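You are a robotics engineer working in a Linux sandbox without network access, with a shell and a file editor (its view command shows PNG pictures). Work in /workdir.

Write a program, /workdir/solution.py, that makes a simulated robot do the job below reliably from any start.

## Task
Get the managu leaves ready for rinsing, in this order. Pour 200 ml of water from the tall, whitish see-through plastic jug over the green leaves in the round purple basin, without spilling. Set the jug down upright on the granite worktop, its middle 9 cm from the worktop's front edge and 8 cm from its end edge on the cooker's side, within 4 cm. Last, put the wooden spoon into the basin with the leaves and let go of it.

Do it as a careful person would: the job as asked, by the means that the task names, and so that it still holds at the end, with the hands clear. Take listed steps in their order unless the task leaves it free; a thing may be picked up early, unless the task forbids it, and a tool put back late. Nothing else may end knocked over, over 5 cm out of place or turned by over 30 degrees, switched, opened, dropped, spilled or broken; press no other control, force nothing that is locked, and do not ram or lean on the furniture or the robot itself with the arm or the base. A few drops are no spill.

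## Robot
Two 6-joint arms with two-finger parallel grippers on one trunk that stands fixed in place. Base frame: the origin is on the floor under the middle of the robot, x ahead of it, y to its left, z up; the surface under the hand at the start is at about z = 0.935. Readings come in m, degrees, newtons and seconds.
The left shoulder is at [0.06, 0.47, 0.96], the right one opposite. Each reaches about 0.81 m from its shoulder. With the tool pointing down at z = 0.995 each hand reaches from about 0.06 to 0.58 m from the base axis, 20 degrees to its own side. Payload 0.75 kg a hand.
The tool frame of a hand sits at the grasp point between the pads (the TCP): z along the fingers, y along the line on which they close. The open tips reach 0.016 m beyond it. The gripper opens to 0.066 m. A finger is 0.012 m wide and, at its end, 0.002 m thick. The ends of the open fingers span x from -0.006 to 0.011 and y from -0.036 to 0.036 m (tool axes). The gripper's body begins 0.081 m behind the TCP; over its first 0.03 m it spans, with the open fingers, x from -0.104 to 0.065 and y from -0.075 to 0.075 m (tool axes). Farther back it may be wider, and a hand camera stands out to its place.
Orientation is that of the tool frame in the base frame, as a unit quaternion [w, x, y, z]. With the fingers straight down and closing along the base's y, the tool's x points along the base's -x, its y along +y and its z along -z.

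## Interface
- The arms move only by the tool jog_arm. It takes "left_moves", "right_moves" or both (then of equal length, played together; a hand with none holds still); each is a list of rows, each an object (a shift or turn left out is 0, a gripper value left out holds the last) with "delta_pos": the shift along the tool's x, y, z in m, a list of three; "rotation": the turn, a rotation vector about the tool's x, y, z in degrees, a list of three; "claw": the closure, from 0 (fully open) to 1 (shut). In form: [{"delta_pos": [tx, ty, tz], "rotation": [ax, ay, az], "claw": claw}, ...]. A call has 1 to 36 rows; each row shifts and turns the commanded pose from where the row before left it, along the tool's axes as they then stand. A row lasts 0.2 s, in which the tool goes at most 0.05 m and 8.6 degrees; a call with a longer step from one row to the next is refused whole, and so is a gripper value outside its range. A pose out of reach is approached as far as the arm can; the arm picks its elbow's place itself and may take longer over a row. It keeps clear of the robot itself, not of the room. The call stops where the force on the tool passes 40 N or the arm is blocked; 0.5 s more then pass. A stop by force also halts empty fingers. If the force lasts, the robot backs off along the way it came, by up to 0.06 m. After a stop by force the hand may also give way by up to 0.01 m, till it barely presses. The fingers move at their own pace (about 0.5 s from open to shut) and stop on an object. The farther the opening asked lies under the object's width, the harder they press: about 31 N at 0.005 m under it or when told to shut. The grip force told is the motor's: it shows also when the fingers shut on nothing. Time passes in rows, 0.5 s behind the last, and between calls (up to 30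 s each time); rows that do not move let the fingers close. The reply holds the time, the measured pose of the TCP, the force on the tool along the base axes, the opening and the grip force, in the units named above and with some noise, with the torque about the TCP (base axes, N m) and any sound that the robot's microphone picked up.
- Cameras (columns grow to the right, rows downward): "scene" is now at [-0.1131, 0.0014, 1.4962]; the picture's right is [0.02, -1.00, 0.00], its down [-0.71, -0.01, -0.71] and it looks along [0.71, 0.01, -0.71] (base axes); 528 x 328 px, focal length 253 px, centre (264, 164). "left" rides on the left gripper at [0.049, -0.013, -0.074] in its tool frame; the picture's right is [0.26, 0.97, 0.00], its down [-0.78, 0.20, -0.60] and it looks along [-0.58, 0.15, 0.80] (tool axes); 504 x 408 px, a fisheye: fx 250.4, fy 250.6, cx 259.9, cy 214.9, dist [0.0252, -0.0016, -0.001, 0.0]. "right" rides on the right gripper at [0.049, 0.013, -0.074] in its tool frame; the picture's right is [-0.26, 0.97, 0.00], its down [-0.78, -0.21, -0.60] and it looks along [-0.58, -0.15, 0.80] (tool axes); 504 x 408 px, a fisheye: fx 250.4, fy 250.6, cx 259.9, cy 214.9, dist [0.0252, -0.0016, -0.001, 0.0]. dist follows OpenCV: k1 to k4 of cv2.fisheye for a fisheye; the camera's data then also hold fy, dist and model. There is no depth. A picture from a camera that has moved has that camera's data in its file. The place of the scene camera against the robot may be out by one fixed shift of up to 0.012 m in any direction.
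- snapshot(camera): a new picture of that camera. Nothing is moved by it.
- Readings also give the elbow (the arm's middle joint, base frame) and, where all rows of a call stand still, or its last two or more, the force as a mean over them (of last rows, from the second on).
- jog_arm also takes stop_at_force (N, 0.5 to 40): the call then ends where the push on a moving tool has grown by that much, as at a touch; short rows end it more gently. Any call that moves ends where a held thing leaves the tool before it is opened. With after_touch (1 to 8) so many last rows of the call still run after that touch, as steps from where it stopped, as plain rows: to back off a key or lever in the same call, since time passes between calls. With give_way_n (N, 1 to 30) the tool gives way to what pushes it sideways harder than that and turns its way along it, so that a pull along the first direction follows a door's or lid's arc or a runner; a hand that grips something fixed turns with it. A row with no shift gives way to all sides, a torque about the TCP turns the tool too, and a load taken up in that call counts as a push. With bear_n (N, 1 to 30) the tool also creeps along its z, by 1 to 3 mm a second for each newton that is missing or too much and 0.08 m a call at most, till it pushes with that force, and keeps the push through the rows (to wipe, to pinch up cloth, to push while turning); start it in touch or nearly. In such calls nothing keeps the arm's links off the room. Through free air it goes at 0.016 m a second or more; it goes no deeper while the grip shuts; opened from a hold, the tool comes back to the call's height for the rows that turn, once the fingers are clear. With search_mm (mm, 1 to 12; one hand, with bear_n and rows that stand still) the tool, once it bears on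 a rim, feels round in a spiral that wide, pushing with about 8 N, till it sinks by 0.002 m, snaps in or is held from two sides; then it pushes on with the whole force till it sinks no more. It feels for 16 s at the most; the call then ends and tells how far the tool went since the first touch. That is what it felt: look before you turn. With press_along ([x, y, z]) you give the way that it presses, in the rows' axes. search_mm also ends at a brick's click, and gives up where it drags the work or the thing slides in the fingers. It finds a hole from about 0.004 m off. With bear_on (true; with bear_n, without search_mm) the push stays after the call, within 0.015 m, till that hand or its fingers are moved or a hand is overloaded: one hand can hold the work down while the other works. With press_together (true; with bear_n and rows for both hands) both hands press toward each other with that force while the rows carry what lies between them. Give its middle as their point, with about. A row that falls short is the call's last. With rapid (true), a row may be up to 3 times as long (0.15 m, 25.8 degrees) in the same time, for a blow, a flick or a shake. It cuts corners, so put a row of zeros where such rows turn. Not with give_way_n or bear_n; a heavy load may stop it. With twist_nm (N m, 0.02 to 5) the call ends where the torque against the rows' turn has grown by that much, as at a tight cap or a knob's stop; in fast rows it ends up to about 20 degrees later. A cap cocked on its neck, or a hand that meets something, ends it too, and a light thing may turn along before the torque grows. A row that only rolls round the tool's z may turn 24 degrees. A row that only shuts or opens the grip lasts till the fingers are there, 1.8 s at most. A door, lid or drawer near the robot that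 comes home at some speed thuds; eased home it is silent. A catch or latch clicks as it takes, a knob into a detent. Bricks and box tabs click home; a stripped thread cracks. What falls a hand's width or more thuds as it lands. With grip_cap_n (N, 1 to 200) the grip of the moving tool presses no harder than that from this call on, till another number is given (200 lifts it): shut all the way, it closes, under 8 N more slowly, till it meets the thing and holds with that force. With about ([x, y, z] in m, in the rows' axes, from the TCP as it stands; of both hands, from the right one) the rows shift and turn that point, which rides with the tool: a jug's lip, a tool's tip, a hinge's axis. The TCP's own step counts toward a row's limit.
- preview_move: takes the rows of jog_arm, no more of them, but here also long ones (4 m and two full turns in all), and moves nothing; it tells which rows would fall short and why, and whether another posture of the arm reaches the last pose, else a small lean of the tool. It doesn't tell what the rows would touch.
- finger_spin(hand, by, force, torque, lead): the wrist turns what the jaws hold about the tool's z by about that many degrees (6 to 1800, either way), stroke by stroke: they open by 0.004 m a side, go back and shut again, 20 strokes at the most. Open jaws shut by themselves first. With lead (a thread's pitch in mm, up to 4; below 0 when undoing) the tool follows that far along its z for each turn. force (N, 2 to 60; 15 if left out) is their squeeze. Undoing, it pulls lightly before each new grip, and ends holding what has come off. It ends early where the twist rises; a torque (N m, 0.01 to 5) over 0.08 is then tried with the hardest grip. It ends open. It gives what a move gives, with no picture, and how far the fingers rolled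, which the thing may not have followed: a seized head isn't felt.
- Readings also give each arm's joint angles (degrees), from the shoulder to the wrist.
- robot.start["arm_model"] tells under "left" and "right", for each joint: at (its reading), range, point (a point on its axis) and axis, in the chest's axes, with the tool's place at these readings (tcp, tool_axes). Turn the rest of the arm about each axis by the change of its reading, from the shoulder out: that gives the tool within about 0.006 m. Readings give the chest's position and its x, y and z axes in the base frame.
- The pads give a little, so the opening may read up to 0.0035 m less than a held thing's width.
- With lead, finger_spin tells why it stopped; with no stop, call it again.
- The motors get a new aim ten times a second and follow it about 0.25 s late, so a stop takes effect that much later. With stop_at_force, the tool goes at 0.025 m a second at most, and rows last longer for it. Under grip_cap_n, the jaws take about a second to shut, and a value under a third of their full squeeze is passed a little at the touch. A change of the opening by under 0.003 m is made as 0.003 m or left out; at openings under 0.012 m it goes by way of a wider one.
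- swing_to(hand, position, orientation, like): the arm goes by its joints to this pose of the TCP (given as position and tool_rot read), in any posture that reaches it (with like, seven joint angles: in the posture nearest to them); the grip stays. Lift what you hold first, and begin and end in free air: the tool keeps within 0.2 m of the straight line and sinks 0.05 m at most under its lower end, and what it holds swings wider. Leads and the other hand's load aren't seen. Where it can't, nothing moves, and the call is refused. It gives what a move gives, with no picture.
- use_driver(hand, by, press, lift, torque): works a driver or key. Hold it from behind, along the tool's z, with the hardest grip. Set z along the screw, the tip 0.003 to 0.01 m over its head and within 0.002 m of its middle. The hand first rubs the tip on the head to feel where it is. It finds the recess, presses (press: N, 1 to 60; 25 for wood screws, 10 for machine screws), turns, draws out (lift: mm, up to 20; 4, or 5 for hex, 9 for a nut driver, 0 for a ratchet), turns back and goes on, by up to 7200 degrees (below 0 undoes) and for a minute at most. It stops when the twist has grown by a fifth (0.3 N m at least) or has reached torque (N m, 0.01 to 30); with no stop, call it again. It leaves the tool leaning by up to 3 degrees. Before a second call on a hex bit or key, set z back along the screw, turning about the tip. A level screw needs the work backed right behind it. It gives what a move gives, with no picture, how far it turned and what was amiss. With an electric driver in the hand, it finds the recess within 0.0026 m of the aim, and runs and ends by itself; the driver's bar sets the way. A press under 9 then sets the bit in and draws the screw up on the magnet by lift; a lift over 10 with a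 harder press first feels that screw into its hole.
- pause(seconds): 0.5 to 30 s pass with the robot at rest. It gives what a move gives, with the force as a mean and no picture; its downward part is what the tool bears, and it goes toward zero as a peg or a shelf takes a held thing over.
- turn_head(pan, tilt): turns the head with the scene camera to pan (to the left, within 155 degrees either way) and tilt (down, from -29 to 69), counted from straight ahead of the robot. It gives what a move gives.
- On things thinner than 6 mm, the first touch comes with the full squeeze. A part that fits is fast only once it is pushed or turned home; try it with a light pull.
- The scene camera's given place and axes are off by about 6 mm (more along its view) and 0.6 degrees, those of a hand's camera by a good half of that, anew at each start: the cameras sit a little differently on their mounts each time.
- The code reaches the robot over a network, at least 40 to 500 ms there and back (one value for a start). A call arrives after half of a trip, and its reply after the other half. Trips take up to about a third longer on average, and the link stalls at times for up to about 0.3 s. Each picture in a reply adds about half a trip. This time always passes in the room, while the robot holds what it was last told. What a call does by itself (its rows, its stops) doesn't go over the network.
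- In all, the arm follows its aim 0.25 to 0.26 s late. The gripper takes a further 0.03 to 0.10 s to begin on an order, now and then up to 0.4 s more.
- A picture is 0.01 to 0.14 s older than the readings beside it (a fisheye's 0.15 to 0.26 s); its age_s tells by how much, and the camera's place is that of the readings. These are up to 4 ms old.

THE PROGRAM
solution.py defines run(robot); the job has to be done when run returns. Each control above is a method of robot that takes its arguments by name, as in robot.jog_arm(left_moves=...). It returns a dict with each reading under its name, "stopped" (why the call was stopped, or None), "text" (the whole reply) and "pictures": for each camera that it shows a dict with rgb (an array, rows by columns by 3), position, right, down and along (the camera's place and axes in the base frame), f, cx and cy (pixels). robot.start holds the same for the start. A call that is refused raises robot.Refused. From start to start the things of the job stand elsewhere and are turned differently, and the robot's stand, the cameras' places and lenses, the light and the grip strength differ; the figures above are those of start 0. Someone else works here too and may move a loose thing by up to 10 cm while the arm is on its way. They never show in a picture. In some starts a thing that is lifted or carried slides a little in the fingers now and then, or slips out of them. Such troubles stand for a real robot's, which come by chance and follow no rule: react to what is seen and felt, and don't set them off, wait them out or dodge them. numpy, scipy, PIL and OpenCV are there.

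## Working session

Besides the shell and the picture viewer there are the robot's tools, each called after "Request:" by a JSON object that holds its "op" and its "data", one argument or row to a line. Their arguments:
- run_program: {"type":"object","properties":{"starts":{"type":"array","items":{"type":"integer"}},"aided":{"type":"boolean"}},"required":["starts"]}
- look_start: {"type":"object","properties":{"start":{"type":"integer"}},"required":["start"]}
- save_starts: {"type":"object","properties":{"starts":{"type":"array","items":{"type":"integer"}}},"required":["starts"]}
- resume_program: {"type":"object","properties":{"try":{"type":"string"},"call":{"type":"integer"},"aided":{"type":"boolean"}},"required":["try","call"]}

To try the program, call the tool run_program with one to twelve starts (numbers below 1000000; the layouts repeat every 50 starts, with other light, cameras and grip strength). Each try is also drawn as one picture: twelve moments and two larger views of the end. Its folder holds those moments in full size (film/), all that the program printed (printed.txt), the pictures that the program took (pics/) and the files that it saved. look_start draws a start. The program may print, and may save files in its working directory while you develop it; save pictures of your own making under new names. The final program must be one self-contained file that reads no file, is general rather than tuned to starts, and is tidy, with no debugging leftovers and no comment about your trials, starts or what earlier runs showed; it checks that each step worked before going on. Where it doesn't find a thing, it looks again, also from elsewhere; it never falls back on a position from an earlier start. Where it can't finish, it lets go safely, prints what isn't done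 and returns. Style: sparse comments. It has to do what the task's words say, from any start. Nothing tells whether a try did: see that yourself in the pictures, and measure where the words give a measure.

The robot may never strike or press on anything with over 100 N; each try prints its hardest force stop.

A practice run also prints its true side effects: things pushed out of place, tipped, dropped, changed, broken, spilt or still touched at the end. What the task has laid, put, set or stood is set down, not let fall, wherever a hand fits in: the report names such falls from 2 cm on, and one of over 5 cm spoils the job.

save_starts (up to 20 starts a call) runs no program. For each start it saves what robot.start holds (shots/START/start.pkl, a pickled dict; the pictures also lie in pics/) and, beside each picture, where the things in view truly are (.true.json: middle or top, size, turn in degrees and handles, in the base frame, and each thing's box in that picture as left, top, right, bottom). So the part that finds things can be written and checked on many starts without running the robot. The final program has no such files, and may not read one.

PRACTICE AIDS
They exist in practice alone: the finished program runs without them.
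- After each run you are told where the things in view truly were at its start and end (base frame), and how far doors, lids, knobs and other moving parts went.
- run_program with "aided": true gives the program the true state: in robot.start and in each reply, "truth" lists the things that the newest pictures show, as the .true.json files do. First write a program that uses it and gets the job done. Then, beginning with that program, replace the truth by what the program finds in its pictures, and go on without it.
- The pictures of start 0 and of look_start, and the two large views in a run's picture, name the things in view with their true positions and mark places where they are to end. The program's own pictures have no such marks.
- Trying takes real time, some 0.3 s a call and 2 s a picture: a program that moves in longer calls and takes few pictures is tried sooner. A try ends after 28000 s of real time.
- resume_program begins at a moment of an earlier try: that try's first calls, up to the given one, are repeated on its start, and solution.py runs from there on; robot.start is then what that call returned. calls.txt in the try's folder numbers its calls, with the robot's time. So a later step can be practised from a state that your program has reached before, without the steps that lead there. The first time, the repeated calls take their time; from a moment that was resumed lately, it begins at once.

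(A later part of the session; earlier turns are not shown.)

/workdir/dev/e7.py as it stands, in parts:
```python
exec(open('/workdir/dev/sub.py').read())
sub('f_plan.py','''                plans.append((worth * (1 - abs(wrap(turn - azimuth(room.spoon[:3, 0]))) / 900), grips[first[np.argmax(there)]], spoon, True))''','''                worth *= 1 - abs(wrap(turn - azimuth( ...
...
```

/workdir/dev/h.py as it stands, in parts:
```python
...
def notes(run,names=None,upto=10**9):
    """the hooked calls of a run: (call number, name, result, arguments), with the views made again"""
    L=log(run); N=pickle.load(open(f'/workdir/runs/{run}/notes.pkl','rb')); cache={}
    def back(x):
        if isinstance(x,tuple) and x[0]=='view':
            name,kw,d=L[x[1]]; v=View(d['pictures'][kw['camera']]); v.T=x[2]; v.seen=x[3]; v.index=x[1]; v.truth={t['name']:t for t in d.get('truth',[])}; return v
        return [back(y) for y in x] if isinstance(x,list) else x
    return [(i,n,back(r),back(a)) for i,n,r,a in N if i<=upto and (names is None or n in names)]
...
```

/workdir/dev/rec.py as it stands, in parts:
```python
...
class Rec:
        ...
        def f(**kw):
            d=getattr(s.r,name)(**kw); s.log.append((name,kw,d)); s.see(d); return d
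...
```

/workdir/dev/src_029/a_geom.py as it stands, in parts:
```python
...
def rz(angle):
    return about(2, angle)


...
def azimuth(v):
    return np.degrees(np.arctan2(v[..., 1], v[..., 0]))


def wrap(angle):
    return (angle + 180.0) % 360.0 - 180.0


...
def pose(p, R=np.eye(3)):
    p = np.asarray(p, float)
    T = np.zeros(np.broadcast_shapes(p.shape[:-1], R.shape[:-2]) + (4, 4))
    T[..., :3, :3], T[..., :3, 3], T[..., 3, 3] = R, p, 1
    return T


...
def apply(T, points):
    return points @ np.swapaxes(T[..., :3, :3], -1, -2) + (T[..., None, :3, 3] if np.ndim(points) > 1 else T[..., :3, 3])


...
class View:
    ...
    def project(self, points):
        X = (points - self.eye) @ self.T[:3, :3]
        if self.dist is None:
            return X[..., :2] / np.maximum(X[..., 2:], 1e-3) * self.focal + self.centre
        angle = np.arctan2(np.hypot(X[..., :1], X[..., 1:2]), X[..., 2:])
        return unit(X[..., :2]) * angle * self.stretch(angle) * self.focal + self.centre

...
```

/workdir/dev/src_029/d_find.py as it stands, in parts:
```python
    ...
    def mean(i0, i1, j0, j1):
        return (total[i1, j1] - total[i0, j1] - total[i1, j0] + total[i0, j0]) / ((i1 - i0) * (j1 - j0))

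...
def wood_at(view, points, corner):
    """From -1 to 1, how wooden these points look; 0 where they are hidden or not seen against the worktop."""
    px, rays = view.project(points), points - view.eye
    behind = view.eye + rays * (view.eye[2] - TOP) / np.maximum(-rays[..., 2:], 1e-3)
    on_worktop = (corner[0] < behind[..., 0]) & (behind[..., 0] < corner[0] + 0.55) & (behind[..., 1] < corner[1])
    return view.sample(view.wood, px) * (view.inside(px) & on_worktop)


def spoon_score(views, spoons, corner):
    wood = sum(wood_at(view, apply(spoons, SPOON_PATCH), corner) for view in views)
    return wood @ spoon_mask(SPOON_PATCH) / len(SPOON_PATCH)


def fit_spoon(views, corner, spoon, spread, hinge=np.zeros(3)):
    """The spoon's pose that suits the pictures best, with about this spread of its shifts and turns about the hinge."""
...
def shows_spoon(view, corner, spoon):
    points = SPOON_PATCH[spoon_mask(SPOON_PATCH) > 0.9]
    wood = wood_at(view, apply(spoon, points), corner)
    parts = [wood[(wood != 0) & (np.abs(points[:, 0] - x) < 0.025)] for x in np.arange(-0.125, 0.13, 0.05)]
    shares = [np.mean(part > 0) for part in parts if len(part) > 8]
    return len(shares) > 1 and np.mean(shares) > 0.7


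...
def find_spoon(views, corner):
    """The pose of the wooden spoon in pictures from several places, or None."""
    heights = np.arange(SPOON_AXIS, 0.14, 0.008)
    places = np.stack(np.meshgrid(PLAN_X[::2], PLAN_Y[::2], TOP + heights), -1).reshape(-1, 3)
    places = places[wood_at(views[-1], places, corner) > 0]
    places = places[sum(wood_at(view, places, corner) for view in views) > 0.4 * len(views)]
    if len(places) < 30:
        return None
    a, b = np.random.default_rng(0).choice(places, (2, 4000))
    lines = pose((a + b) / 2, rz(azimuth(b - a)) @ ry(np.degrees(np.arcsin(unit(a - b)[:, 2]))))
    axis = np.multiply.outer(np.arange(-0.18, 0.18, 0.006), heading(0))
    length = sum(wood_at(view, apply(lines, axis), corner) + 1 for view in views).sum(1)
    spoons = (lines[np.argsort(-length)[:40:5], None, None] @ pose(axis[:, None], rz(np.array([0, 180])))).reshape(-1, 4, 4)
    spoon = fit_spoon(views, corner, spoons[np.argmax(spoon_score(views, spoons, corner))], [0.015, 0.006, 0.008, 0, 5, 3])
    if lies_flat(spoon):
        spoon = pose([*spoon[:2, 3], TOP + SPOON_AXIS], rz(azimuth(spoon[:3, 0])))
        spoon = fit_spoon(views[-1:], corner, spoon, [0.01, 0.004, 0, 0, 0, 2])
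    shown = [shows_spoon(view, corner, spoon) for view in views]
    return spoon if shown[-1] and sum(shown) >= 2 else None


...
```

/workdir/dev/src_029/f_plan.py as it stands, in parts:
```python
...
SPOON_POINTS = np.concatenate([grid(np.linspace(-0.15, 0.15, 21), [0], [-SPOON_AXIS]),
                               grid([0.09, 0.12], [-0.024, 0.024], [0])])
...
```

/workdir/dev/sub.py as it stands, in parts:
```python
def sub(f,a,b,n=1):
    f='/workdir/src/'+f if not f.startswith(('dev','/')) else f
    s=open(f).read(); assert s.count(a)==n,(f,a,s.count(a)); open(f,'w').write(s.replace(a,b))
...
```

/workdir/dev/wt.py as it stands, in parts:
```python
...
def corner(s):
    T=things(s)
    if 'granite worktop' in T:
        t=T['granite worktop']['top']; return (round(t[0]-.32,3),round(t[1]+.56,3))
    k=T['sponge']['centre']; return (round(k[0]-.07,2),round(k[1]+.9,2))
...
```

View /tmp/m.png

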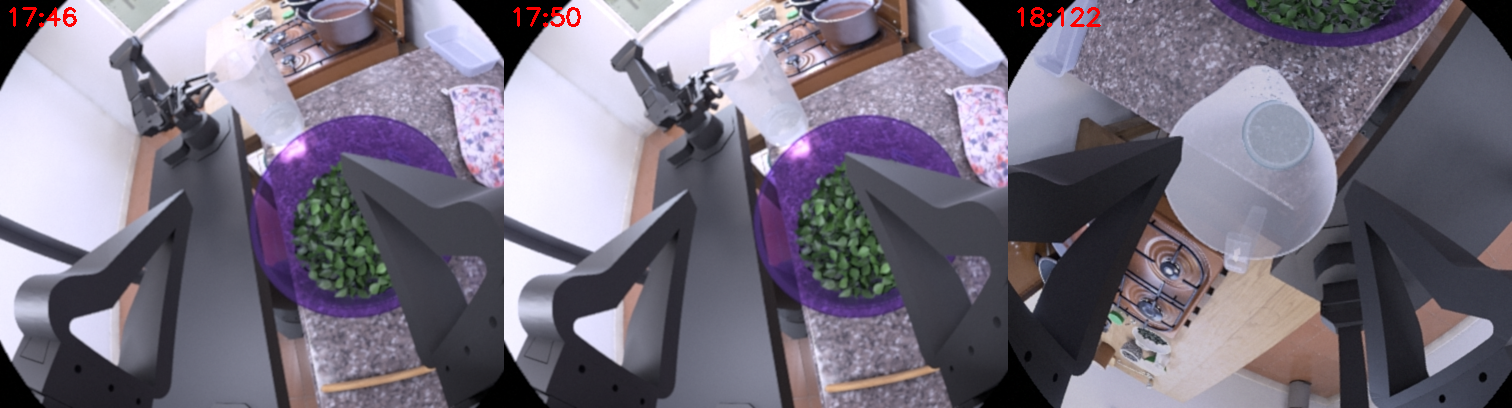

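Request:
{"op": "run_program", "data": {
  "starts": [29,30,33,34,35,36,37],
  "aided": true
}}

```text
start 29: the program ran to its end; ended at 438 s after 240 calls; force stops 0; side effects: none; picture: runs/034_start29/film.png
truly, at the start (base frame, m): plastic jug middle [0.493, 0.264, 1.041], turned -1.0 degrees; purple basin middle [0.504, 0.018, 0.993], turned -88.0 degrees; granite worktop top [0.71, -0.18, 0.935], turned -180.0 degrees; wooden spoon middle [0.582, -0.246, 0.943], turned -170.0 degrees; sponge middle [0.46, -0.52, 0.951]; enamel mug middle [0.5, -0.4, 0.975], turned -140.0 degrees; cereal bowl middle [0.51, -0.66, 0.969], turned -180.0 degrees; enamel mug middle [0.63, -0.38, 0.975], turned -60.0 degrees
truly, at the end (base frame, m): plastic jug middle [0.478, 0.308, 1.041], turned -80.0 degrees; purple basin middle [0.504, 0.018, 0.993], turned -88.0 degrees; granite worktop top [0.71, -0.18, 0.935], turned -180.0 degrees; wooden spoon middle [0.445, -0.03, 1.033], turned 34.0 degrees; sponge middle [0.46, -0.52, 0.951]; enamel mug middle [0.5, -0.4, 0.975], turned -140.0 degrees; cereal bowl middle [0.51, -0.66, 0.969], turned -180.0 degrees; enamel mug middle [0.63, -0.38, 0.975], turned -60.0 degrees
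truly, parts that move: top counter drawer slides from 0 (shut) to 400 (open) mm: 0 at the start, 0 to 0 on the way, 0 at the end; kettle lid turns from 0 (shut) to 82 (open) degrees: -0 at the start, -0 to -0 on the way, -0 at the end; kettle switch turns from 0 (shut) to 14 (open) degrees: 0 at the start, 0 to 0 on the way, 0 at the end
[24 46] find_jug (0.5137 0.2638 0.9363 y-0.9 t0.2) need0 true(0.510 0.264 0.935 y-1 t0) water 380
[27 52] look_round corner [0.392 0.384] L [-2.  1.  2.] R [ 0. -1. -1.  1.]
[29 52] plan_turn 0.87 (0.5137 0.2638 0.9600 y-40.9 t0.0)
[64 102] find_jug (0.5048 0.2660 0.9382 y-38.6 t0.5) need0 true(0.502 0.266 0.935 y-39 t0) water 380
[144 227] tip_back full 379 poured 205 62.6:369 66.2:383 69.0:382 68.7:384 70.1:382 70.7:388 71.9:350 74.1:305 75.4:262 77.4:203 77.4:201 78.3:176 78.3:173
[164 263] find_jug (0.4821 0.2901 0.9370 y-80.1 t0.1) need0 true(0.481 0.292 0.935 y-80 t0) water 183
[178 296] plan_spoon r (a0.01 l-20 r13 f1) (0.4920 -0.2159 0.9410 y-15.0 t0.0)
[198 356] lay_spoon b-15 roll 0
[213 381] find_spoon (0.5173 -0.2217 0.9410 y-15.5 t0.0) off [ 9.  1. -2.] tilt 13
[213 381] plan_spoon r (a-0.05 l40 r11 f0) None
[237 436] lay_spoon b36 roll -15
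[240 437] wood_in_basin 34.1 cm2
Done: about 205 ml poured, the jug at its place, the spoon in the basin.
[240 437] end cpu 83.473

start 30: the program ran to its end; ended at 463 s after 204 calls; force stops 0; side effects: none; picture: runs/034_start30/film.png
truly, at the start (base frame, m): plastic jug middle [0.5, 0.255, 1.041], turned -81.0 degrees; purple basin middle [0.509, -0.1, 0.993], turned -86.0 degrees; wooden spoon middle [0.536, -0.308, 0.943], turned -176.0 degrees; enamel mug middle [0.45, -0.45, 0.975], turned -140.0 degrees; sponge middle [0.41, -0.57, 0.951]; enamel mug middle [0.58, -0.43, 0.975], turned -60.0 degrees; cereal bowl middle [0.46, -0.71, 0.969], turned -180.0 degrees; kettle switch middle [0.633, -0.697, 0.973], turned to 0.0 degrees (shut 0.0, open 14.0)
truly, at the end (base frame, m): plastic jug middle [0.432, 0.256, 1.041], turned -79.0 degrees; purple basin middle [0.509, -0.1, 0.993], turned -86.0 degrees; wooden spoon middle [0.532, -0.128, 1.022], turned 132.0 degrees; enamel mug middle [0.45, -0.45, 0.975], turned -140.0 degrees; sponge middle [0.41, -0.57, 0.951]; enamel mug middle [0.58, -0.43, 0.975], turned -60.0 degrees; cereal bowl middle [0.46, -0.71, 0.969], turned -180.0 degrees; kettle switch middle [0.633, -0.697, 0.973], turned to 0.0 degrees (shut 0.0, open 14.0)
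truly, parts that move: kettle switch turns from 0 (shut) to 14 (open) degrees: 0 at the start, 0 to 0 on the way, 0 at the end; top counter drawer slides from 0 (shut) to 400 (open) mm: 0 at the start, 0 to 0 on the way, 0 at the end; kettle lid turns from 0 (shut) to 82 (open) degrees: -0 at the start, -0 to -0 on the way, -0 at the end; front right ring knob turns from 0 (shut) to 160 (open) degrees: 0 at the start, 0 to 0 on the way, 0 at the end
[24 52] find_jug (0.5005 0.2379 0.9395 y-81.8 t0.2) need0 true(0.503 0.239 0.935 y-81 t0) water 380
[27 60] look_round corner [0.342 0.334] L [ 1. -1.  2.] R [ 0. -1. -3. -0.]
[93 173] tip_back full 379 poured 206 62.8:376 66.5:372 67.8:382 68.2:384 70.3:397 72.2:355 73.3:308 75.4:251 76.7:209 78.4:176 78.3:169
[115 222] find_jug (0.4332 0.2387 0.9385 y-79.8 t0.1) need0 true(0.435 0.240 0.935 y-79 t0) water None
[129 254] plan_spoon r None None
Setback: the spoon is out of reach.
[142 295] plan_spoon r (a0.03 l-50 r0 f0) (0.4420 -0.3361 0.9410 y180.0 t0.0)
[164 362] lay_spoon b180 roll 0
[179 388] plan_spoon r (a-0.05 l0 r0 f0) None
[201 461] lay_spoon b132 roll -30
[204 462] wood_in_basin 43.4 cm2
Done: about 206 ml poured, the jug at its place, the spoon in the basin.
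[204 462] end cpu 111.768

start 33: the program ran to its end; ended at 407 s after 198 calls; force stops 0; side effects: none; picture: runs/034_start33/film.png
truly, at the start (base frame, m): plastic jug middle [0.417, 0.201, 1.041], turned -100.0 degrees; purple basin middle [0.455, -0.086, 0.993], turned -3.0 degrees; wooden spoon middle [0.447, -0.306, 0.943], turned 173.0 degrees; enamel mug middle [0.4, -0.5, 0.975], turned -140.0 degrees; sponge middle [0.36, -0.62, 0.951]; enamel mug middle [0.53, -0.48, 0.975], turned -60.0 degrees; cereal bowl middle [0.41, -0.76, 0.969], turned -180.0 degrees; small burner cap middle [0.451, 0.688, 0.83], turned 180.0 degrees; front right ring knob middle [0.317, 0.64, 0.767], turned to 0.0 degrees (shut 0.0, open 160.0); kettle switch middle [0.583, -0.747, 0.973], turned to 0.0 degrees (shut 0.0, open 14.0); kettle lid middle [0.681, -0.695, 1.15], turned to -0.0 degrees (shut 0.0, open 82.0)
truly, at the end (base frame, m): plastic jug middle [0.374, 0.211, 1.041], turned -99.0 degrees; purple basin middle [0.455, -0.086, 0.993], turned -3.0 degrees; wooden spoon middle [0.471, -0.121, 1.024], turned 119.0 degrees; enamel mug middle [0.4, -0.5, 0.975], turned -140.0 degrees; sponge middle [0.36, -0.62, 0.951]; enamel mug middle [0.53, -0.48, 0.975], turned -60.0 degrees; cereal bowl middle [0.41, -0.76, 0.969], turned -180.0 degrees; small burner cap middle [0.451, 0.688, 0.83], turned 180.0 degrees; front right ring knob middle [0.317, 0.64, 0.767], turned to 0.0 degrees (shut 0.0, open 160.0); kettle lid middle [0.681, -0.695, 1.15], turned to -0.0 degrees (shut 0.0, open 82.0)
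truly, parts that move: front right ring knob turns from 0 (shut) to 160 (open) degrees: 0 at the start, 0 to 0 on the way, 0 at the end; kettle switch turns from 0 (shut) to 14 (open) degrees: 0 at the start, 0 to 0 on the way, 0 at the end; kettle lid turns from 0 (shut) to 82 (open) degrees: -0 at the start, -0 to -0 on the way, -0 at the end; top counter drawer slides from 0 (shut) to 400 (open) mm: 0 at the start, 0 to 0 on the way, 0 at the end
[24 49] find_jug (0.4125 0.1852 0.9352 y-99.9 t0.1) need0 true(0.414 0.185 0.935 y-100 t0) water 397
[25 49] see_standing align [16.  1.]
[27 55] look_round corner [0.284 0.288] L [ 2. -2.  2.] R [ 1. -4. -0.  2.]
[94 158] tip_back full 399 poured 212 63.0:392 66.4:395 67.0:399 68.5:410 70.5:409 71.3:360 73.1:313 75.1:267 76.0:235 78.0:188 77.5:186
[114 193] find_jug (0.3690 0.1964 0.9351 y-99.7 t0.4) need0 true(0.371 0.195 0.935 y-99 t0) water 186
[128 226] find_spoon (0.2872 -0.5385 0.9289 y92.0 t3.7) off [130. 250. -14.] tilt 0
[128 226] plan_spoon r None None
Setback: the spoon is out of reach.
[141 269] plan_spoon r (a0.03 l20 r-13 f1) None
[156 312] STOPPED stopped in row 4 (right hand): the held thing left the tool; the commanded pose is now the measured one
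Setback: the right hand was stopped: stopped in row 4 (right hand): the held thing left the tool; the commanded pose is now the measured one.
[173 346] plan_spoon r (a0.03 l20 r-13 f1) None
[195 406] lay_spoon b120 roll 0
[198 407] wood_in_basin 44.8 cm2
Done: about 212 ml poured, the jug at its place, the spoon in the basin.
[198 407] end cpu 113.637

start 34: the program ran to its end; ended at 620 s after 250 calls; force stops 0; side effects: none; picture: runs/034_start34/film.png
truly, at the start (base frame, m): plastic jug middle [0.362, 0.263, 1.041], turned -172.0 degrees; purple basin middle [0.424, -0.003, 0.993], turned -180.0 degrees; granite worktop top [0.56, -0.23, 0.935], turned -180.0 degrees; wooden spoon middle [0.372, -0.218, 0.943], turned -174.0 degrees; enamel mug middle [0.35, -0.45, 0.975], turned -140.0 degrees; sponge middle [0.31, -0.57, 0.951]; enamel mug middle [0.48, -0.43, 0.975], turned -60.0 degrees; cereal bowl middle [0.36, -0.71, 0.969], turned -180.0 degrees; kettle lid middle [0.631, -0.645, 1.15], turned to -0.0 degrees (shut 0.0, open 82.0); kettle switch middle [0.533, -0.697, 0.973], turned to 0.0 degrees (shut 0.0, open 14.0); kettle middle [0.63, -0.673, 1.049], turned -90.0 degrees; kettle base middle [0.63, -0.642, 0.946], turned -90.0 degrees; small burner cap middle [0.401, 0.738, 0.83], turned 180.0 degrees; top counter drawer middle [0.487, -0.522, 0.765], slid to 0.0 (shut 0.0, open 0.4)
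truly, at the end (base frame, m): plastic jug middle [0.329, 0.267, 1.041], turned -78.0 degrees; purple basin middle [0.424, -0.003, 0.993], turned -180.0 degrees; granite worktop top [0.56, -0.23, 0.935], turned -180.0 degrees; wooden spoon middle [0.4, 0.028, 1.024], turned -47.0 degrees; enamel mug middle [0.35, -0.45, 0.975], turned -140.0 degrees; sponge middle [0.31, -0.57, 0.951]; enamel mug middle [0.48, -0.43, 0.975], turned -60.0 degrees; cereal bowl middle [0.36, -0.71, 0.969], turned -180.0 degrees; kettle lid middle [0.631, -0.645, 1.15], turned to -0.0 degrees (shut 0.0, open 82.0); kettle switch middle [0.533, -0.697, 0.973], turned to 0.0 degrees (shut 0.0, open 14.0); kettle middle [0.63, -0.673, 1.049], turned -90.0 degrees; kettle base middle [0.63, -0.642, 0.946], turned -90.0 degrees; small burner cap middle [0.401, 0.738, 0.83], turned 180.0 degrees; top counter drawer middle [0.487, -0.522, 0.765], slid to 0.0 (shut 0.0, open 0.4); front right ring knob middle [0.267, 0.69, 0.767], turned to 0.0 degrees (shut 0.0, open 160.0)
truly, parts that move: kettle lid turns from 0 (shut) to 82 (open) degrees: -0 at the start, -0 to -0 on the way, -0 at the end; kettle switch turns from 0 (shut) to 14 (open) degrees: 0 at the start, 0 to 0 on the way, 0 at the end; top counter drawer slides from 0 (shut) to 400 (open) mm: 0 at the start, 0 to 0 on the way, 0 at the end; front right ring knob turns from 0 (shut) to 160 (open) degrees: 0 at the start, 0 to 0 on the way, 0 at the end
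[24 58] find_jug (0.3411 0.2622 0.9369 y-173.1 t0.5) need0 true(0.346 0.261 0.935 y-172 t0) water 280
[27 64] look_round corner [0.236 0.342] L [4. 2. 2.] R [-0.  2.  2.  1.]
[60 113] plan_carry 1.00 top 0.03 roll 12
[111 222] tip_back full 277 poured 207 64.9:275 69.4:268 71.7:284 70.5:280 73.4:276 75.2:254 77.3:207 78.2:174 80.1:132 81.8:97 81.8:93 82.1:85 81.8:86 82.4:70 82.5:70
[132 266] find_jug (0.3269 0.2528 0.9374 y-80.2 t0.2) need0 true(0.332 0.251 0.935 y-78 t0) water None
[146 305] plan_spoon r (a-0.03 l10 r-14 f0) None
Setback: the spoon is not where it was.
[166 368] plan_spoon r (a0.01 l30 r0 f1) None
[178 413] STOPPED stopped in row 2 (right hand): the held thing left the tool; the commanded pose is now the measured one
Setback: the right hand was stopped: stopped in row 2 (right hand): the held thing left the tool; the commanded pose is now the measured one.
[195 454] plan_spoon r (a0.01 l30 r0 f1) None
[209 502] STOPPED stopped in row 7 (right hand): the held thing left the tool; the commanded pose is now the measured one
Setback: the right hand was stopped: stopped in row 7 (right hand): the held thing left the tool; the commanded pose is now the measured one.
[226 545] plan_spoon r (a-0.03 l10 r14 f0) None
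[247 618] lay_spoon b-48 roll 15
[250 619] wood_in_basin 45.4 cm2
Done: about 207 ml poured, the jug at its place, the spoon in the basin.
[250 619] end cpu 153.339

start 35: the program ran to its end; ended at 534 s after 250 calls; force stops 0; side effects: none; picture: runs/034_start35/film.png
truly, at the start (base frame, m): plastic jug middle [0.451, 0.379, 1.041], turned -171.0 degrees; purple basin middle [0.474, 0.097, 0.993], turned -180.0 degrees; granite worktop top [0.61, -0.13, 0.935], turned -180.0 degrees; wooden spoon middle [0.441, -0.146, 0.943], turned 155.0 degrees; sponge middle [0.36, -0.47, 0.951]; enamel mug middle [0.4, -0.35, 0.975], turned -140.0 degrees; cereal bowl middle [0.41, -0.61, 0.969], turned -180.0 degrees; enamel mug middle [0.53, -0.33, 0.975], turned -60.0 degrees; kettle switch middle [0.583, -0.597, 0.973], turned to 0.0 degrees (shut 0.0, open 14.0); kettle lid middle [0.681, -0.545, 1.15], turned to -0.0 degrees (shut 0.0, open 82.0); kettle middle [0.68, -0.573, 1.049], turned -90.0 degrees; kettle base middle [0.68, -0.542, 0.946], turned -90.0 degrees
truly, at the end (base frame, m): plastic jug middle [0.381, 0.362, 1.041], turned -79.0 degrees; purple basin middle [0.474, 0.097, 0.993], turned 180.0 degrees; granite worktop top [0.61, -0.13, 0.935], turned -180.0 degrees; wooden spoon middle [0.433, 0.055, 1.027], turned 49.0 degrees; sponge middle [0.36, -0.47, 0.951]; enamel mug middle [0.4, -0.35, 0.975], turned -140.0 degrees; cereal bowl middle [0.41, -0.61, 0.969], turned -180.0 degrees; enamel mug middle [0.53, -0.33, 0.975], turned -60.0 degrees; kettle switch middle [0.583, -0.597, 0.973], turned to 0.0 degrees (shut 0.0, open 14.0); kettle lid middle [0.681, -0.545, 1.15], turned to -0.0 degrees (shut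 0.0, open 82.0); kettle middle [0.68, -0.573, 1.049], turned -90.0 degrees; kettle base middle [0.68, -0.542, 0.946], turned -90.0 degrees
truly, parts that move: kettle switch turns from 0 (shut) to 14 (open) degrees: 0 at the start, 0 to 0 on the way, 0 at the end; kettle lid turns from 0 (shut) to 82 (open) degrees: -0 at the start, -0 to -0 on the way, -0 at the end; top counter drawer slides from 0 (shut) to 400 (open) mm: 0 at the start, 0 to 0 on the way, 0 at the end
[24 48] find_jug (0.4360 0.3766 0.9373 y-170.9 t0.3) need0 true(0.435 0.376 0.935 y-171 t0) water 321
[27 55] look_round corner [0.294 0.434] L [-2.  1. -1.] R [ 1. -2.  1.  2.]
[57 101] plan_carry 1.00 top 0.06 roll 6
[104 190] tip_back full 323 poured 202 64.0:320 67.4:317 70.7:326 70.7:329 72.2:320 73.4:308 73.6:283 77.7:212 79.4:165 79.6:134 79.6:136 79.9:121 79.9:122
[125 228] find_jug (0.3859 0.3447 0.9379 y-78.7 t0.2) need0 true(0.384 0.346 0.935 y-79 t0) water 132
[139 262] plan_spoon r (a-0.01 l0 r0 f0) (0.4340 -0.1427 0.9410 y15.0 t0.0)
Setback: the spoon is not where it was.
[161 322] plan_spoon r (a0.03 l0 r0 f0) (0.4340 -0.1950 0.9410 y15.0 t0.0)
[184 386] lay_spoon b15 roll 0
[199 417] find_spoon (0.4251 -0.1974 0.9424 y14.3 t5.2) off [-0.  3. -1.] tilt 0
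[199 417] plan_spoon r (a-0.11 l30 r0 f0) None
Setback: the fingers missed the spoon.
[228 480] find_spoon (0.4335 -0.1947 0.9410 y14.8 t0.0) off [ 9.  3. -2.] tilt 0
[228 480] plan_spoon r (a-0.03 l50 r0 f0) None
[247 533] lay_spoon b48 roll 0
[250 534] wood_in_basin 39.6 cm2
Done: about 202 ml poured, the jug at its place, the spoon in the basin.
[250 534] end cpu 117.753

start 36: the program ran to its end; ended at 401 s after 207 calls; force stops 0; side effects: none; picture: runs/034_start36/film.png
truly, at the start (base frame, m): plastic jug middle [0.421, 0.289, 1.041], turned 6.0 degrees; purple basin middle [0.474, 0.047, 0.993], turned -180.0 degrees; granite worktop top [0.61, -0.18, 0.935], turned -180.0 degrees; wooden spoon middle [0.434, -0.197, 0.943], turned 156.0 degrees; sponge middle [0.36, -0.52, 0.951]; enamel mug middle [0.4, -0.4, 0.975], turned -140.0 degrees; cereal bowl middle [0.41, -0.66, 0.969], turned -180.0 degrees; enamel mug middle [0.53, -0.38, 0.975], turned -60.0 degrees; kettle switch middle [0.583, -0.647, 0.973], turned to 0.0 degrees (shut 0.0, open 14.0); kettle lid middle [0.681, -0.595, 1.15], turned to -0.0 degrees (shut 0.0, open 82.0); kettle middle [0.68, -0.623, 1.049], turned -90.0 degrees
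truly, at the end (base frame, m): plastic jug middle [0.377, 0.303, 1.041], turned -60.0 degrees; purple basin middle [0.474, 0.047, 0.993], turned -180.0 degrees; granite worktop top [0.61, -0.18, 0.935], turned -180.0 degrees; wooden spoon middle [0.488, 0.008, 1.024], turned 107.0 degrees; sponge middle [0.36, -0.52, 0.951]; enamel mug middle [0.4, -0.4, 0.975], turned -140.0 degrees; cereal bowl middle [0.41, -0.66, 0.969], turned -180.0 degrees; enamel mug middle [0.53, -0.38, 0.975], turned -60.0 degrees; kettle switch middle [0.583, -0.647, 0.973], turned to 0.0 degrees (shut 0.0, open 14.0); kettle lid middle [0.681, -0.595, 1.15], turned to -0.0 degrees (shut 0.0, open 82.0); kettle middle [0.68, -0.623, 1.049], turned -90.0 degrees
truly, parts that move: kettle switch turns from 0 (shut) to 14 (open) degrees: 0 at the start, 0 to 0 on the way, 0 at the end; kettle lid turns from 0 (shut) to 82 (open) degrees: -0 at the start, -0 to -0 on the way, -0 at the end; top counter drawer slides from 0 (shut) to 400 (open) mm: 0 at the start, 0 to 0 on the way, 0 at the end
[24 52] find_jug (0.4383 0.2917 0.9393 y6.0 t0.1) need0 true(0.438 0.291 0.935 y6 t0) water 295
[25 52] see_standing align [17. -0.]
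[27 58] look_round corner [0.288 0.384] L [ 1. -0.  1.] R [ 1. -4.  1. -1.]
[29 58] plan_turn 0.84 (0.4383 0.2917 0.9600 y-44.0 t0.0)
[65 121] find_jug (0.4417 0.2992 0.9385 y-49.4 t0.2) need0 true(0.442 0.299 0.935 y-49 t0) water None
[147 261] tip_back full 290 poured 207 63.0:473 61.9:343 65.6:291 69.4:302 70.6:283 70.9:283 73.1:282 74.3:281 76.1:236 77.8:192 79.9:139 80.9:107 80.8:107 81.9:84 81.6:81
[167 300] find_jug (0.3837 0.2886 0.9397 y-60.1 t0.1) need0 true(0.385 0.289 0.935 y-60 t0) water 112
[181 336] plan_spoon r (a-0.05 l20 r0 f0) None
[204 398] lay_spoon b108 roll -30
[207 400] wood_in_basin 50.9 cm2
Done: about 207 ml poured, the jug at its place, the spoon in the basin.
[207 400] end cpu 57.808

start 37: the program ran to its end; ended at 488 s after 225 calls; force stops 0; side effects: none; picture: runs/034_start37/film.png
truly, at the start (base frame, m): plastic jug middle [0.545, 0.255, 1.041], turned 97.0 degrees; purple basin middle [0.449, 0.003, 0.993], turned -90.0 degrees; granite worktop top [0.61, -0.23, 0.935], turned -180.0 degrees; wooden spoon middle [0.462, -0.288, 0.943], turned -1.0 degrees; enamel mug middle [0.4, -0.45, 0.975], turned -140.0 degrees; sponge middle [0.36, -0.57, 0.951]; enamel mug middle [0.53, -0.43, 0.975], turned -60.0 degrees; cereal bowl middle [0.41, -0.71, 0.969], turned -180.0 degrees; kettle switch middle [0.583, -0.697, 0.973], turned to 0.0 degrees (shut 0.0, open 14.0); kettle lid middle [0.681, -0.645, 1.15], turned to -0.0 degrees (shut 0.0, open 82.0); small burner cap middle [0.451, 0.738, 0.83], turned 180.0 degrees
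truly, at the end (base frame, m): plastic jug middle [0.386, 0.258, 1.041], turned -89.0 degrees; purple basin middle [0.449, 0.003, 0.993], turned -90.0 degrees; granite worktop top [0.61, -0.23, 0.935], turned -180.0 degrees; wooden spoon middle [0.4, -0.009, 1.026], turned 11.0 degrees; enamel mug middle [0.4, -0.45, 0.975], turned -140.0 degrees; sponge middle [0.36, -0.57, 0.951]; enamel mug middle [0.53, -0.43, 0.975], turned -60.0 degrees; cereal bowl middle [0.41, -0.71, 0.969], turned -180.0 degrees; kettle switch middle [0.583, -0.697, 0.973], turned to 0.0 degrees (shut 0.0, open 14.0); kettle lid middle [0.681, -0.645, 1.15], turned to -0.0 degrees (shut 0.0, open 82.0); front right ring knob middle [0.317, 0.69, 0.767], turned to 0.0 degrees (shut 0.0, open 160.0)
truly, parts that move: kettle switch turns from 0 (shut) to 14 (open) degrees: 0 at the start, 0 to 0 on the way, 0 at the end; kettle lid turns from 0 (shut) to 82 (open) degrees: -0 at the start, -0 to -0 on the way, -0 at the end; top counter drawer slides from 0 (shut) to 400 (open) mm: 0 at the start, 0 to 0 on the way, 0 at the end; front right ring knob turns from 0 (shut) to 160 (open) degrees: 0 at the start, 0 to 0 on the way, 0 at the end
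[24 54] find_jug (0.5401 0.2726 0.9396 y96.3 t0.1) need0 true(0.543 0.271 0.935 y97 t0) water 393
[27 61] look_round corner [0.294 0.334] L [2. 1. 0.] R [-0.  1. -1.  0.]
[29 61] plan_turn 0.73 (0.4440 0.2540 0.9600 y166.3 t0.0)
Setback: the jug does not stand in sight.
[80 174] find_jug (0.4458 0.2459 0.9381 y162.3 t0.1) need0 true(0.449 0.246 0.935 y163 t0) water 384
[118 228] plan_carry 1.00 top 0.09 roll 12
[165 328] tip_back full 389 poured 202 62.0:384 66.5:395 67.7:396 67.8:381 70.0:387 70.9:371 72.3:342 74.4:287 76.0:238 77.3:196 77.5:196 77.3:185 77.3:188
[189 382] find_jug (0.3834 0.2403 0.9384 y-89.7 t0.2) need0 true(0.386 0.241 0.935 y-89 t0) water 190
[203 422] plan_spoon r (a-0.01 l30 r0 f0) None
[222 485] lay_spoon b12 roll 15
[225 486] wood_in_basin 30.5 cm2
Done: about 202 ml poured, the jug at its place, the spoon in the basin.
[225 486] end cpu 89.335
```

```bash
cd /workdir && cat > /tmp/a.py <<'E'
exec(open('/workdir/dev/h.py').read())
N=notes('034_start33',['find_spoon'],130)
rows=[]
for i,n,r,a in N:
    print(i,None if r is None else (r[:3,3],azimuth(r[:3,0])),[v.index for v in a[0]],a[1],[ (round(spoon_score([v],r,a[1]),2),shows_spoon(v,a[1],r)) for v in a[0]] if r is not None else '')
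    t=a[0][-1].truth.get('wooden spoon')
    T=pose([0.447,-0.306,0.941],rz(173))
    print('  true',[ (round(spoon_score([v],T,a[1]),2),shows_spoon(v,a[1],T)) for v in a[0]])
i,n,r,a=N[-1]
ims=[]
for v in a[0]:
    im=v.rgb[...,::-1].copy()
    for u in np.nan_to_num(v.project(apply(r,SPOON_POINTS))): cv2.circle(im,(int(u[0]),int(u[1])),1,(0,0,255),-1)
    w=cv2.cvtColor(np.uint8((v.wood>0)*255),cv2.COLOR_GRAY2BGR)
    ims.append(np.vstack([im,w]))
cv2.imwrite('/tmp/m.png',cv2.resize(np.hstack(ims),None,fx=.75,fy=.75,interpolation=cv2.INTER_AREA))
E
python3 /tmp/a.py; grep -n "def wood" -B2 -A12 src/a_geom.py
```

```text
126 (array([ 0.2924, -0.55  ,  0.941 ]), np.float64(-90.29685632799078)) [121, 124, 126] [0.284 0.288 0.935] [(np.float64(0.19), np.True_), (np.float64(0.33), np.True_), (np.float64(0.38), np.True_)]
  true [(np.float64(0.6), np.True_), (np.float64(0.68), np.True_), (np.float64(0.61), np.True_)]
128 (array([ 0.2872, -0.5385,  0.9289]), np.float64(91.99369535740435)) [121, 124, 126, 128] [0.284 0.288 0.935] [(np.float64(0.13), np.False_), (np.float64(0.34), np.True_), (np.float64(0.35), np.True_), (np.float64(0.27), np.True_)]
  true [(np.float64(0.59), np.True_), (np.float64(0.68), np.True_), (np.float64(0.61), np.True_), (np.float64(0.05), False)]
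```

View /tmp/m.png

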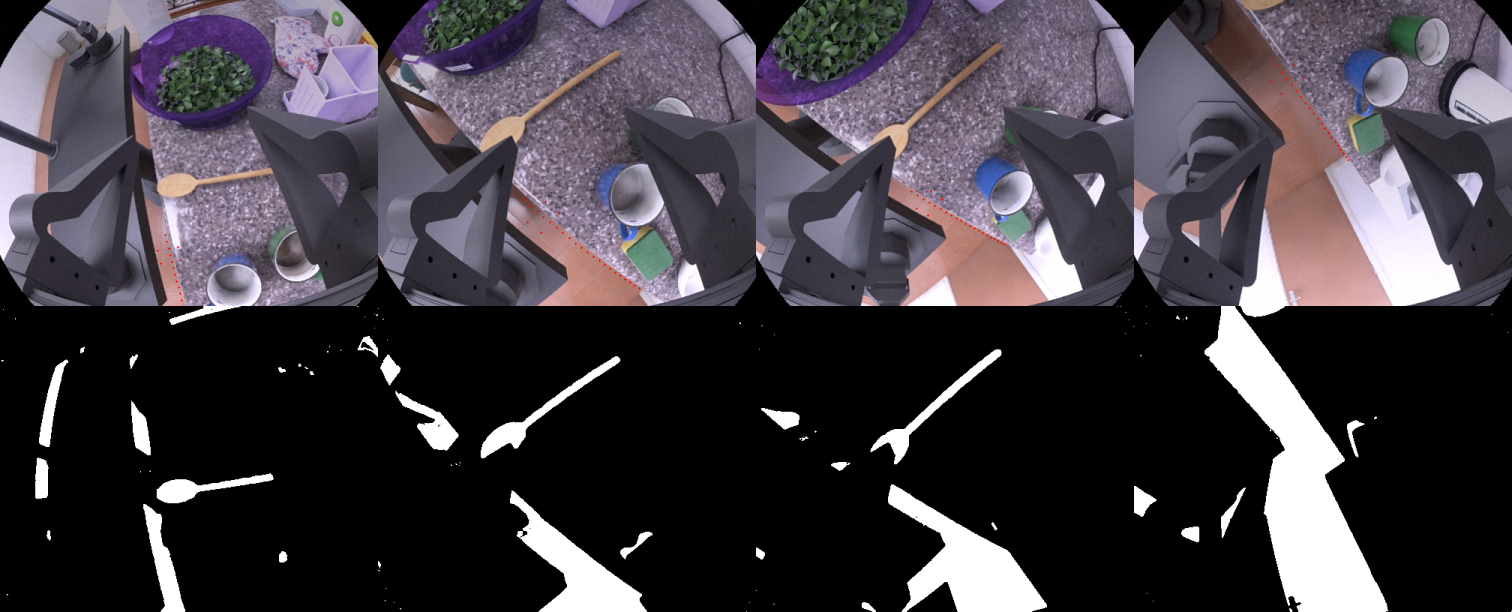

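```bash
cd /workdir && cp -r src dev/src_034 && python3 - <<'E'
exec(open('dev/sub.py').read())
sub('d_find.py','''    length = sum(wood_at(view, apply(lines, axis), corner) + 1 for view in views).sum(1)
''','''    woods = np.array([[wood_at(view, apply(lines, axis + [0, y, 0]), corner) for view in views] for y in (0, -0.03, 0.03)])
    length = (woods[0] - woods[1:].max(0)).sum((0, 2))
''')
sub('d_find.py','''    on_worktop = (corner[0] < behind[..., 0]) & (behind[..., 0] < corner[0] + 0.55) & (behind[..., 1] < corner[1])
''','''    x, y, _ = np.moveaxis(behind - corner, -1, 0)
    on_worktop = (x > 0.01) & (x < 0.55) & (y < -0.01)
''')
E
cat > dev/spoonall.py <<'E'
exec(open('/workdir/dev/h.py').read())
import os
for run in sys.argv[1:]:
    run=os.path.basename(run); out=[]
    if not os.path.exists(f'runs/{run}/notes.pkl'): continue
    for i,n,r,a in notes(run,['find_spoon']):
        t=[v.truth['wooden spoon'] for v in a[0] if 'wooden spoon' in v.truth]
        if not t: continue
        t=t[-1]; t0=time.time(); s=find_spoon(*a)
        def err(r):
            if r is None: return 'None'
            d=rz(-t['yaw'])@(r[:3,3]-t['centre']); e=wrap(azimuth(r[:3,0])-t['yaw'])
            return '%d,%d,%d,y%d'%(*(d*1e3).round(),round(e))
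        same=(r is None)==(s is None) and (r is None or np.abs(r-s)[:3,3].max()<.003)
        out.append('.' if same and s is not None else f'[{i}: {err(r)} -> {err(s)}]')
    print(run,''.join(out),flush=True)
E
(python3 dev/spoonall.py runs/025_* runs/028_* runs/029_* runs/030_* > /tmp/s1.txt 2>&1 &  python3 dev/spoonall.py runs/034_* runs/033_* runs/032_* runs/031_* > /tmp/s2.txt 2>&1; wait); cat /tmp/s1.txt /tmp/s2.txt
```

```text
025_start14 ..[164: 2,-1,-2,y1 -> -1,-1,-2,y1].
025_start27 [137: None -> 7,-3,-2,y0]..
025_start3 ....
025_start52 
025_start66 ......
025_start7 ....
028_start19 ..
028_start22 ........
028_start24 ....
028_start31 ..
028_start39 ....
028_start52 [161: -3,0,-2,y0 -> None]...[223: -7,0,-2,y-1 -> -10,1,-2,y0][225: -6,0,-2,y0 -> -9,0,-2,y0]
029_start26 ....
029_start32 ....
029_start38 ...[228: -3,-3,-2,y0 -> -7,-3,-2,y0]
030_start26 ....
030_start81 .[152: -3,-2,-2,y0 -> 0,-2,-2,y0]
034_start29 ....
034_start30 .[129: 1,-2,-2,y0 -> 1,-2,3,y0]..[177: -11,-2,-2,y0 -> -35,-2,-2,y0][179: -5,-2,-2,y0 -> -9,-2,-2,y0]
034_start33 [126: 124,261,-2,y97 -> 0,0,-2,y0][128: 130,250,-14,y-81 -> None]..[171: 144,110,-10,y-87 -> None].
034_start34 ......[224: -2,0,-2,y1 -> -30,1,-41,y173].
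034_start35 ........
034_start36 ..
034_start37 ..
033_start17 ....
033_start18 ..
033_start20 ......[276: 70,-3,100,y10 -> None].
033_start21 ....
033_start23 ..
033_start25 ..
033_start28 ..
032_start10 ..
032_start11 [130: -6,-2,-2,y0 -> -10,-2,-2,y0]...
032_start12 [169: 4,-3,-2,y0 -> -1,-3,-2,y0]...
032_start13 ....
032_start15 ..
032_start6 ....
031_start0 .......[232: -2,-2,-2,y0 -> -6,-2,-2,y0]
031_start1 ..
031_start4 ..
031_start5 ....[202: 3,2,-2,y1 -> 6,2,-2,y0][204: 3,2,-2,y1 -> 6,3,-2,y0]..
031_start8 [169: 0,0,-2,y2 -> -4,0,-2,y2]...
031_start9 ..
```

```bash
cd /workdir && cat > dev/spoonvar.py <<'E'
exec(open('/workdir/dev/h.py').read())
import os,inspect
src=open('/workdir/src/d_find.py').read()
def variant(margin,count,refine):
    g=dict(globals())
    s=src.replace('(x > 0.01)',f'(x > {margin})').replace('[:40:5]',count)
    if refine: s=s.replace('''    spoon = fit_spoon(views, corner, spoons[np.argmax(spoon_score(views, spoons, corner))], [0.015, 0.006, 0.008, 0, 5, 3])
''','''    scores = spoon_score(views, spoons, corner).reshape(-1, len(axis), 2)
    best = np.take_along_axis(spoons.reshape(-1, len(axis), 2, 4, 4), scores.argmax(1)[:, None, :, None, None], 1).reshape(-1,4,4)
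    best = best[np.argsort(-scores.max(1).ravel())[:%d]]
    fits = np.array([fit_spoon(views, corner, T, [0.015, 0.006, 0.008, 0, 5, 3]) for T in best])
    spoon = fits[np.argmax(spoon_score(views, fits, corner))]
'''%refine)
    exec(s,g); return g['find_spoon']
V=[variant(0,'[:40:5]',0),variant(0,'[:40:5]',4),variant(0.004,'[:40:5]',4)]
for run in sys.argv[1:]:
    run=os.path.basename(run); out=[]
    if not os.path.exists(f'runs/{run}/notes.pkl'): continue
    for i,n,r,a in notes(run,['find_spoon']):
        t=[v.truth['wooden spoon'] for v in a[0] if 'wooden spoon' in v.truth]
        if not t: continue
        t=t[-1]
        def err(r):
            if r is None: return [np.nan]*4
            d=rz(-t['yaw'])@(r[:3,3]-t['centre']); e=wrap(azimuth(r[:3,0])-t['yaw'])
            return [*(d*1e3).round(1).tolist(),round(float(e),1)]
        print(json.dumps([run,i,len(a[0]),[err(r)]+[err(f(*a)) for f in V]]),flush=True)
E
cat > dev/spoonsum.py <<'E'
import json,sys,numpy as np
R=[json.loads(l) for f in sys.argv[1:] for l in open(f) if l.startswith('[')]
E=np.array([r[3] for r in R]); bad=~((np.abs(E[...,0])<15)&(np.abs(E[...,1])<7)&(np.abs(E[...,2])<10)&(np.abs(E[...,3])<5))
print(len(R),'bad',bad.sum(0),'none',np.isnan(E[...,0]).sum(0)); ok=~bad.any(1); print('rms',np.sqrt((E[ok]**2).mean(0)).round(2).tolist())
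for r,b,e in zip(R,bad,E):
    if b.any(): print(r[:3],['ok' if not x else 'None' if np.isnan(y[0]) else y.round().astype(int).tolist() for x,y in zip(b,e)])
E
(python3 dev/spoonvar.py runs/025_* runs/028_* runs/029_* runs/030_* runs/031_* > /tmp/s1.txt 2>&1 &  python3 dev/spoonvar.py runs/034_* runs/033_* runs/032_* > /tmp/s2.txt 2>&1; wait); python3 dev/spoonsum.py /tmp/s1.txt /tmp/s2.txt; grep -v '^\[' /tmp/s1.txt | tail -3
```

```text
Still running in the background as job /tmp/bash_jobs.1000/6a47fac45a75 (pid 9724).
```

```bash
cd /workdir; wc -l /tmp/s1.txt /tmp/s2.txt; ps aux | grep spoonvar | head -3; free -m; python3 dev/spoonsum.py /tmp/s1.txt /tmp/s2.txt
```

```text
   68 /tmp/s1.txt
   68 /tmp/s2.txt
  136 total
agent     9955  0.0  0.0   4320  2664 ?        S    18:01   0:00 grep spoonvar
               total        used        free      shared  buff/cache   available
Mem:            3984        2167        1406          13         646        1817
Swap:              0           0           0
136 bad [5 4 4 4] none [1 2 1 2]
rms [[4.53, 2.47, 1.99, 0.62], [4.63, 2.46, 1.99, 0.62], [4.55, 2.46, 1.99, 0.62], [4.94, 2.46, 1.99, 0.62]]
['025_start27', 137, 3] ['None', 'ok', 'ok', 'ok']
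['034_start30', 177, 3] ['ok', [-18, -2, -2, 0], [-18, -2, -2, 0], 'ok']
['034_start33', 126, 3] [[124, 261, -2, 97], 'ok', 'ok', 'ok']
['034_start33', 128, 4] [[130, 250, -14, -81], [132, 239, -15, 96], [132, 239, -15, 96], [132, 241, -18, 96]]
['034_start33', 171, 3] [[144, 110, -10, -87], 'None', 'None', 'None']
['034_start34', 224, 3] ['ok', 'ok', 'ok', [27, 1, -44, 12]]
['033_start20', 276, 3] [[70, -3, 100, 10], 'None', [9, -3, 62, 4], 'None']
```

```bash
cd /workdir; kill -- -$(cat /tmp/bash_jobs.1000/6a47fac45a75/pid); python3 - <<'E'
exec(open('dev/sub.py').read())
sub('d_find.py','''    x, y, _ = np.moveaxis(behind - corner, -1, 0)
    on_worktop = (x > 0.01) & (x < 0.55) & (y < -0.01)
''','''    on_worktop = (corner[0] < behind[..., 0]) & (behind[..., 0] < corner[0] + 0.55) & (behind[..., 1] < corner[1])
''')
sub('d_find.py','''    return spoon if shown[-1] and sum(shown) >= 2 else None
''','''    return spoon if shown[-1] and sum(shown) >= 2 and spoon[0, 3] > corner[0] + 0.02 else None
''')
E
cat > /tmp/a.py <<'E'
exec(open('/workdir/dev/h.py').read())
rows=[]
for run,k in (('034_start33',171),('033_start20',276)):
    i,n,r,a=notes(run,['find_spoon'],k)[-1]
    t=[v.truth['wooden spoon'] for v in a[0] if 'wooden spoon' in v.truth][-1]; T=pose(t['centre'],rz(t['yaw']))
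    print(run,i,t['centre'],t['yaw'],a[1],[ (round(spoon_score([v],T,a[1]),2),bool(shows_spoon(v,a[1],T))) for v in a[0]])
    ims=[]
    for v in a[0]:
        im=v.rgb[...,::-1].copy()
        for u in np.nan_to_num(v.project(apply(T,SPOON_POINTS))): cv2.circle(im,(int(u[0]),int(u[1])),1,(0,0,255),-1)
        ims.append(im)
    rows.append(np.hstack(ims))
cv2.imwrite('/tmp/m.png',cv2.resize(np.vstack(rows),None,fx=.7,fy=.7,interpolation=cv2.INTER_AREA))
E
python3 /tmp/a.py
```

```text
034_start33 171 [0.444, -0.304, 0.943] 174.0 [0.284 0.288 0.935] [(np.float64(0.58), True), (np.float64(0.75), True), (np.float64(0.43), False)]
033_start20 276 [0.511, -0.259, 0.943] -17.0 [0.426 0.334 0.935] [(np.float64(0.21), True), (np.float64(0.35), True), (np.float64(0.48), True)]
```

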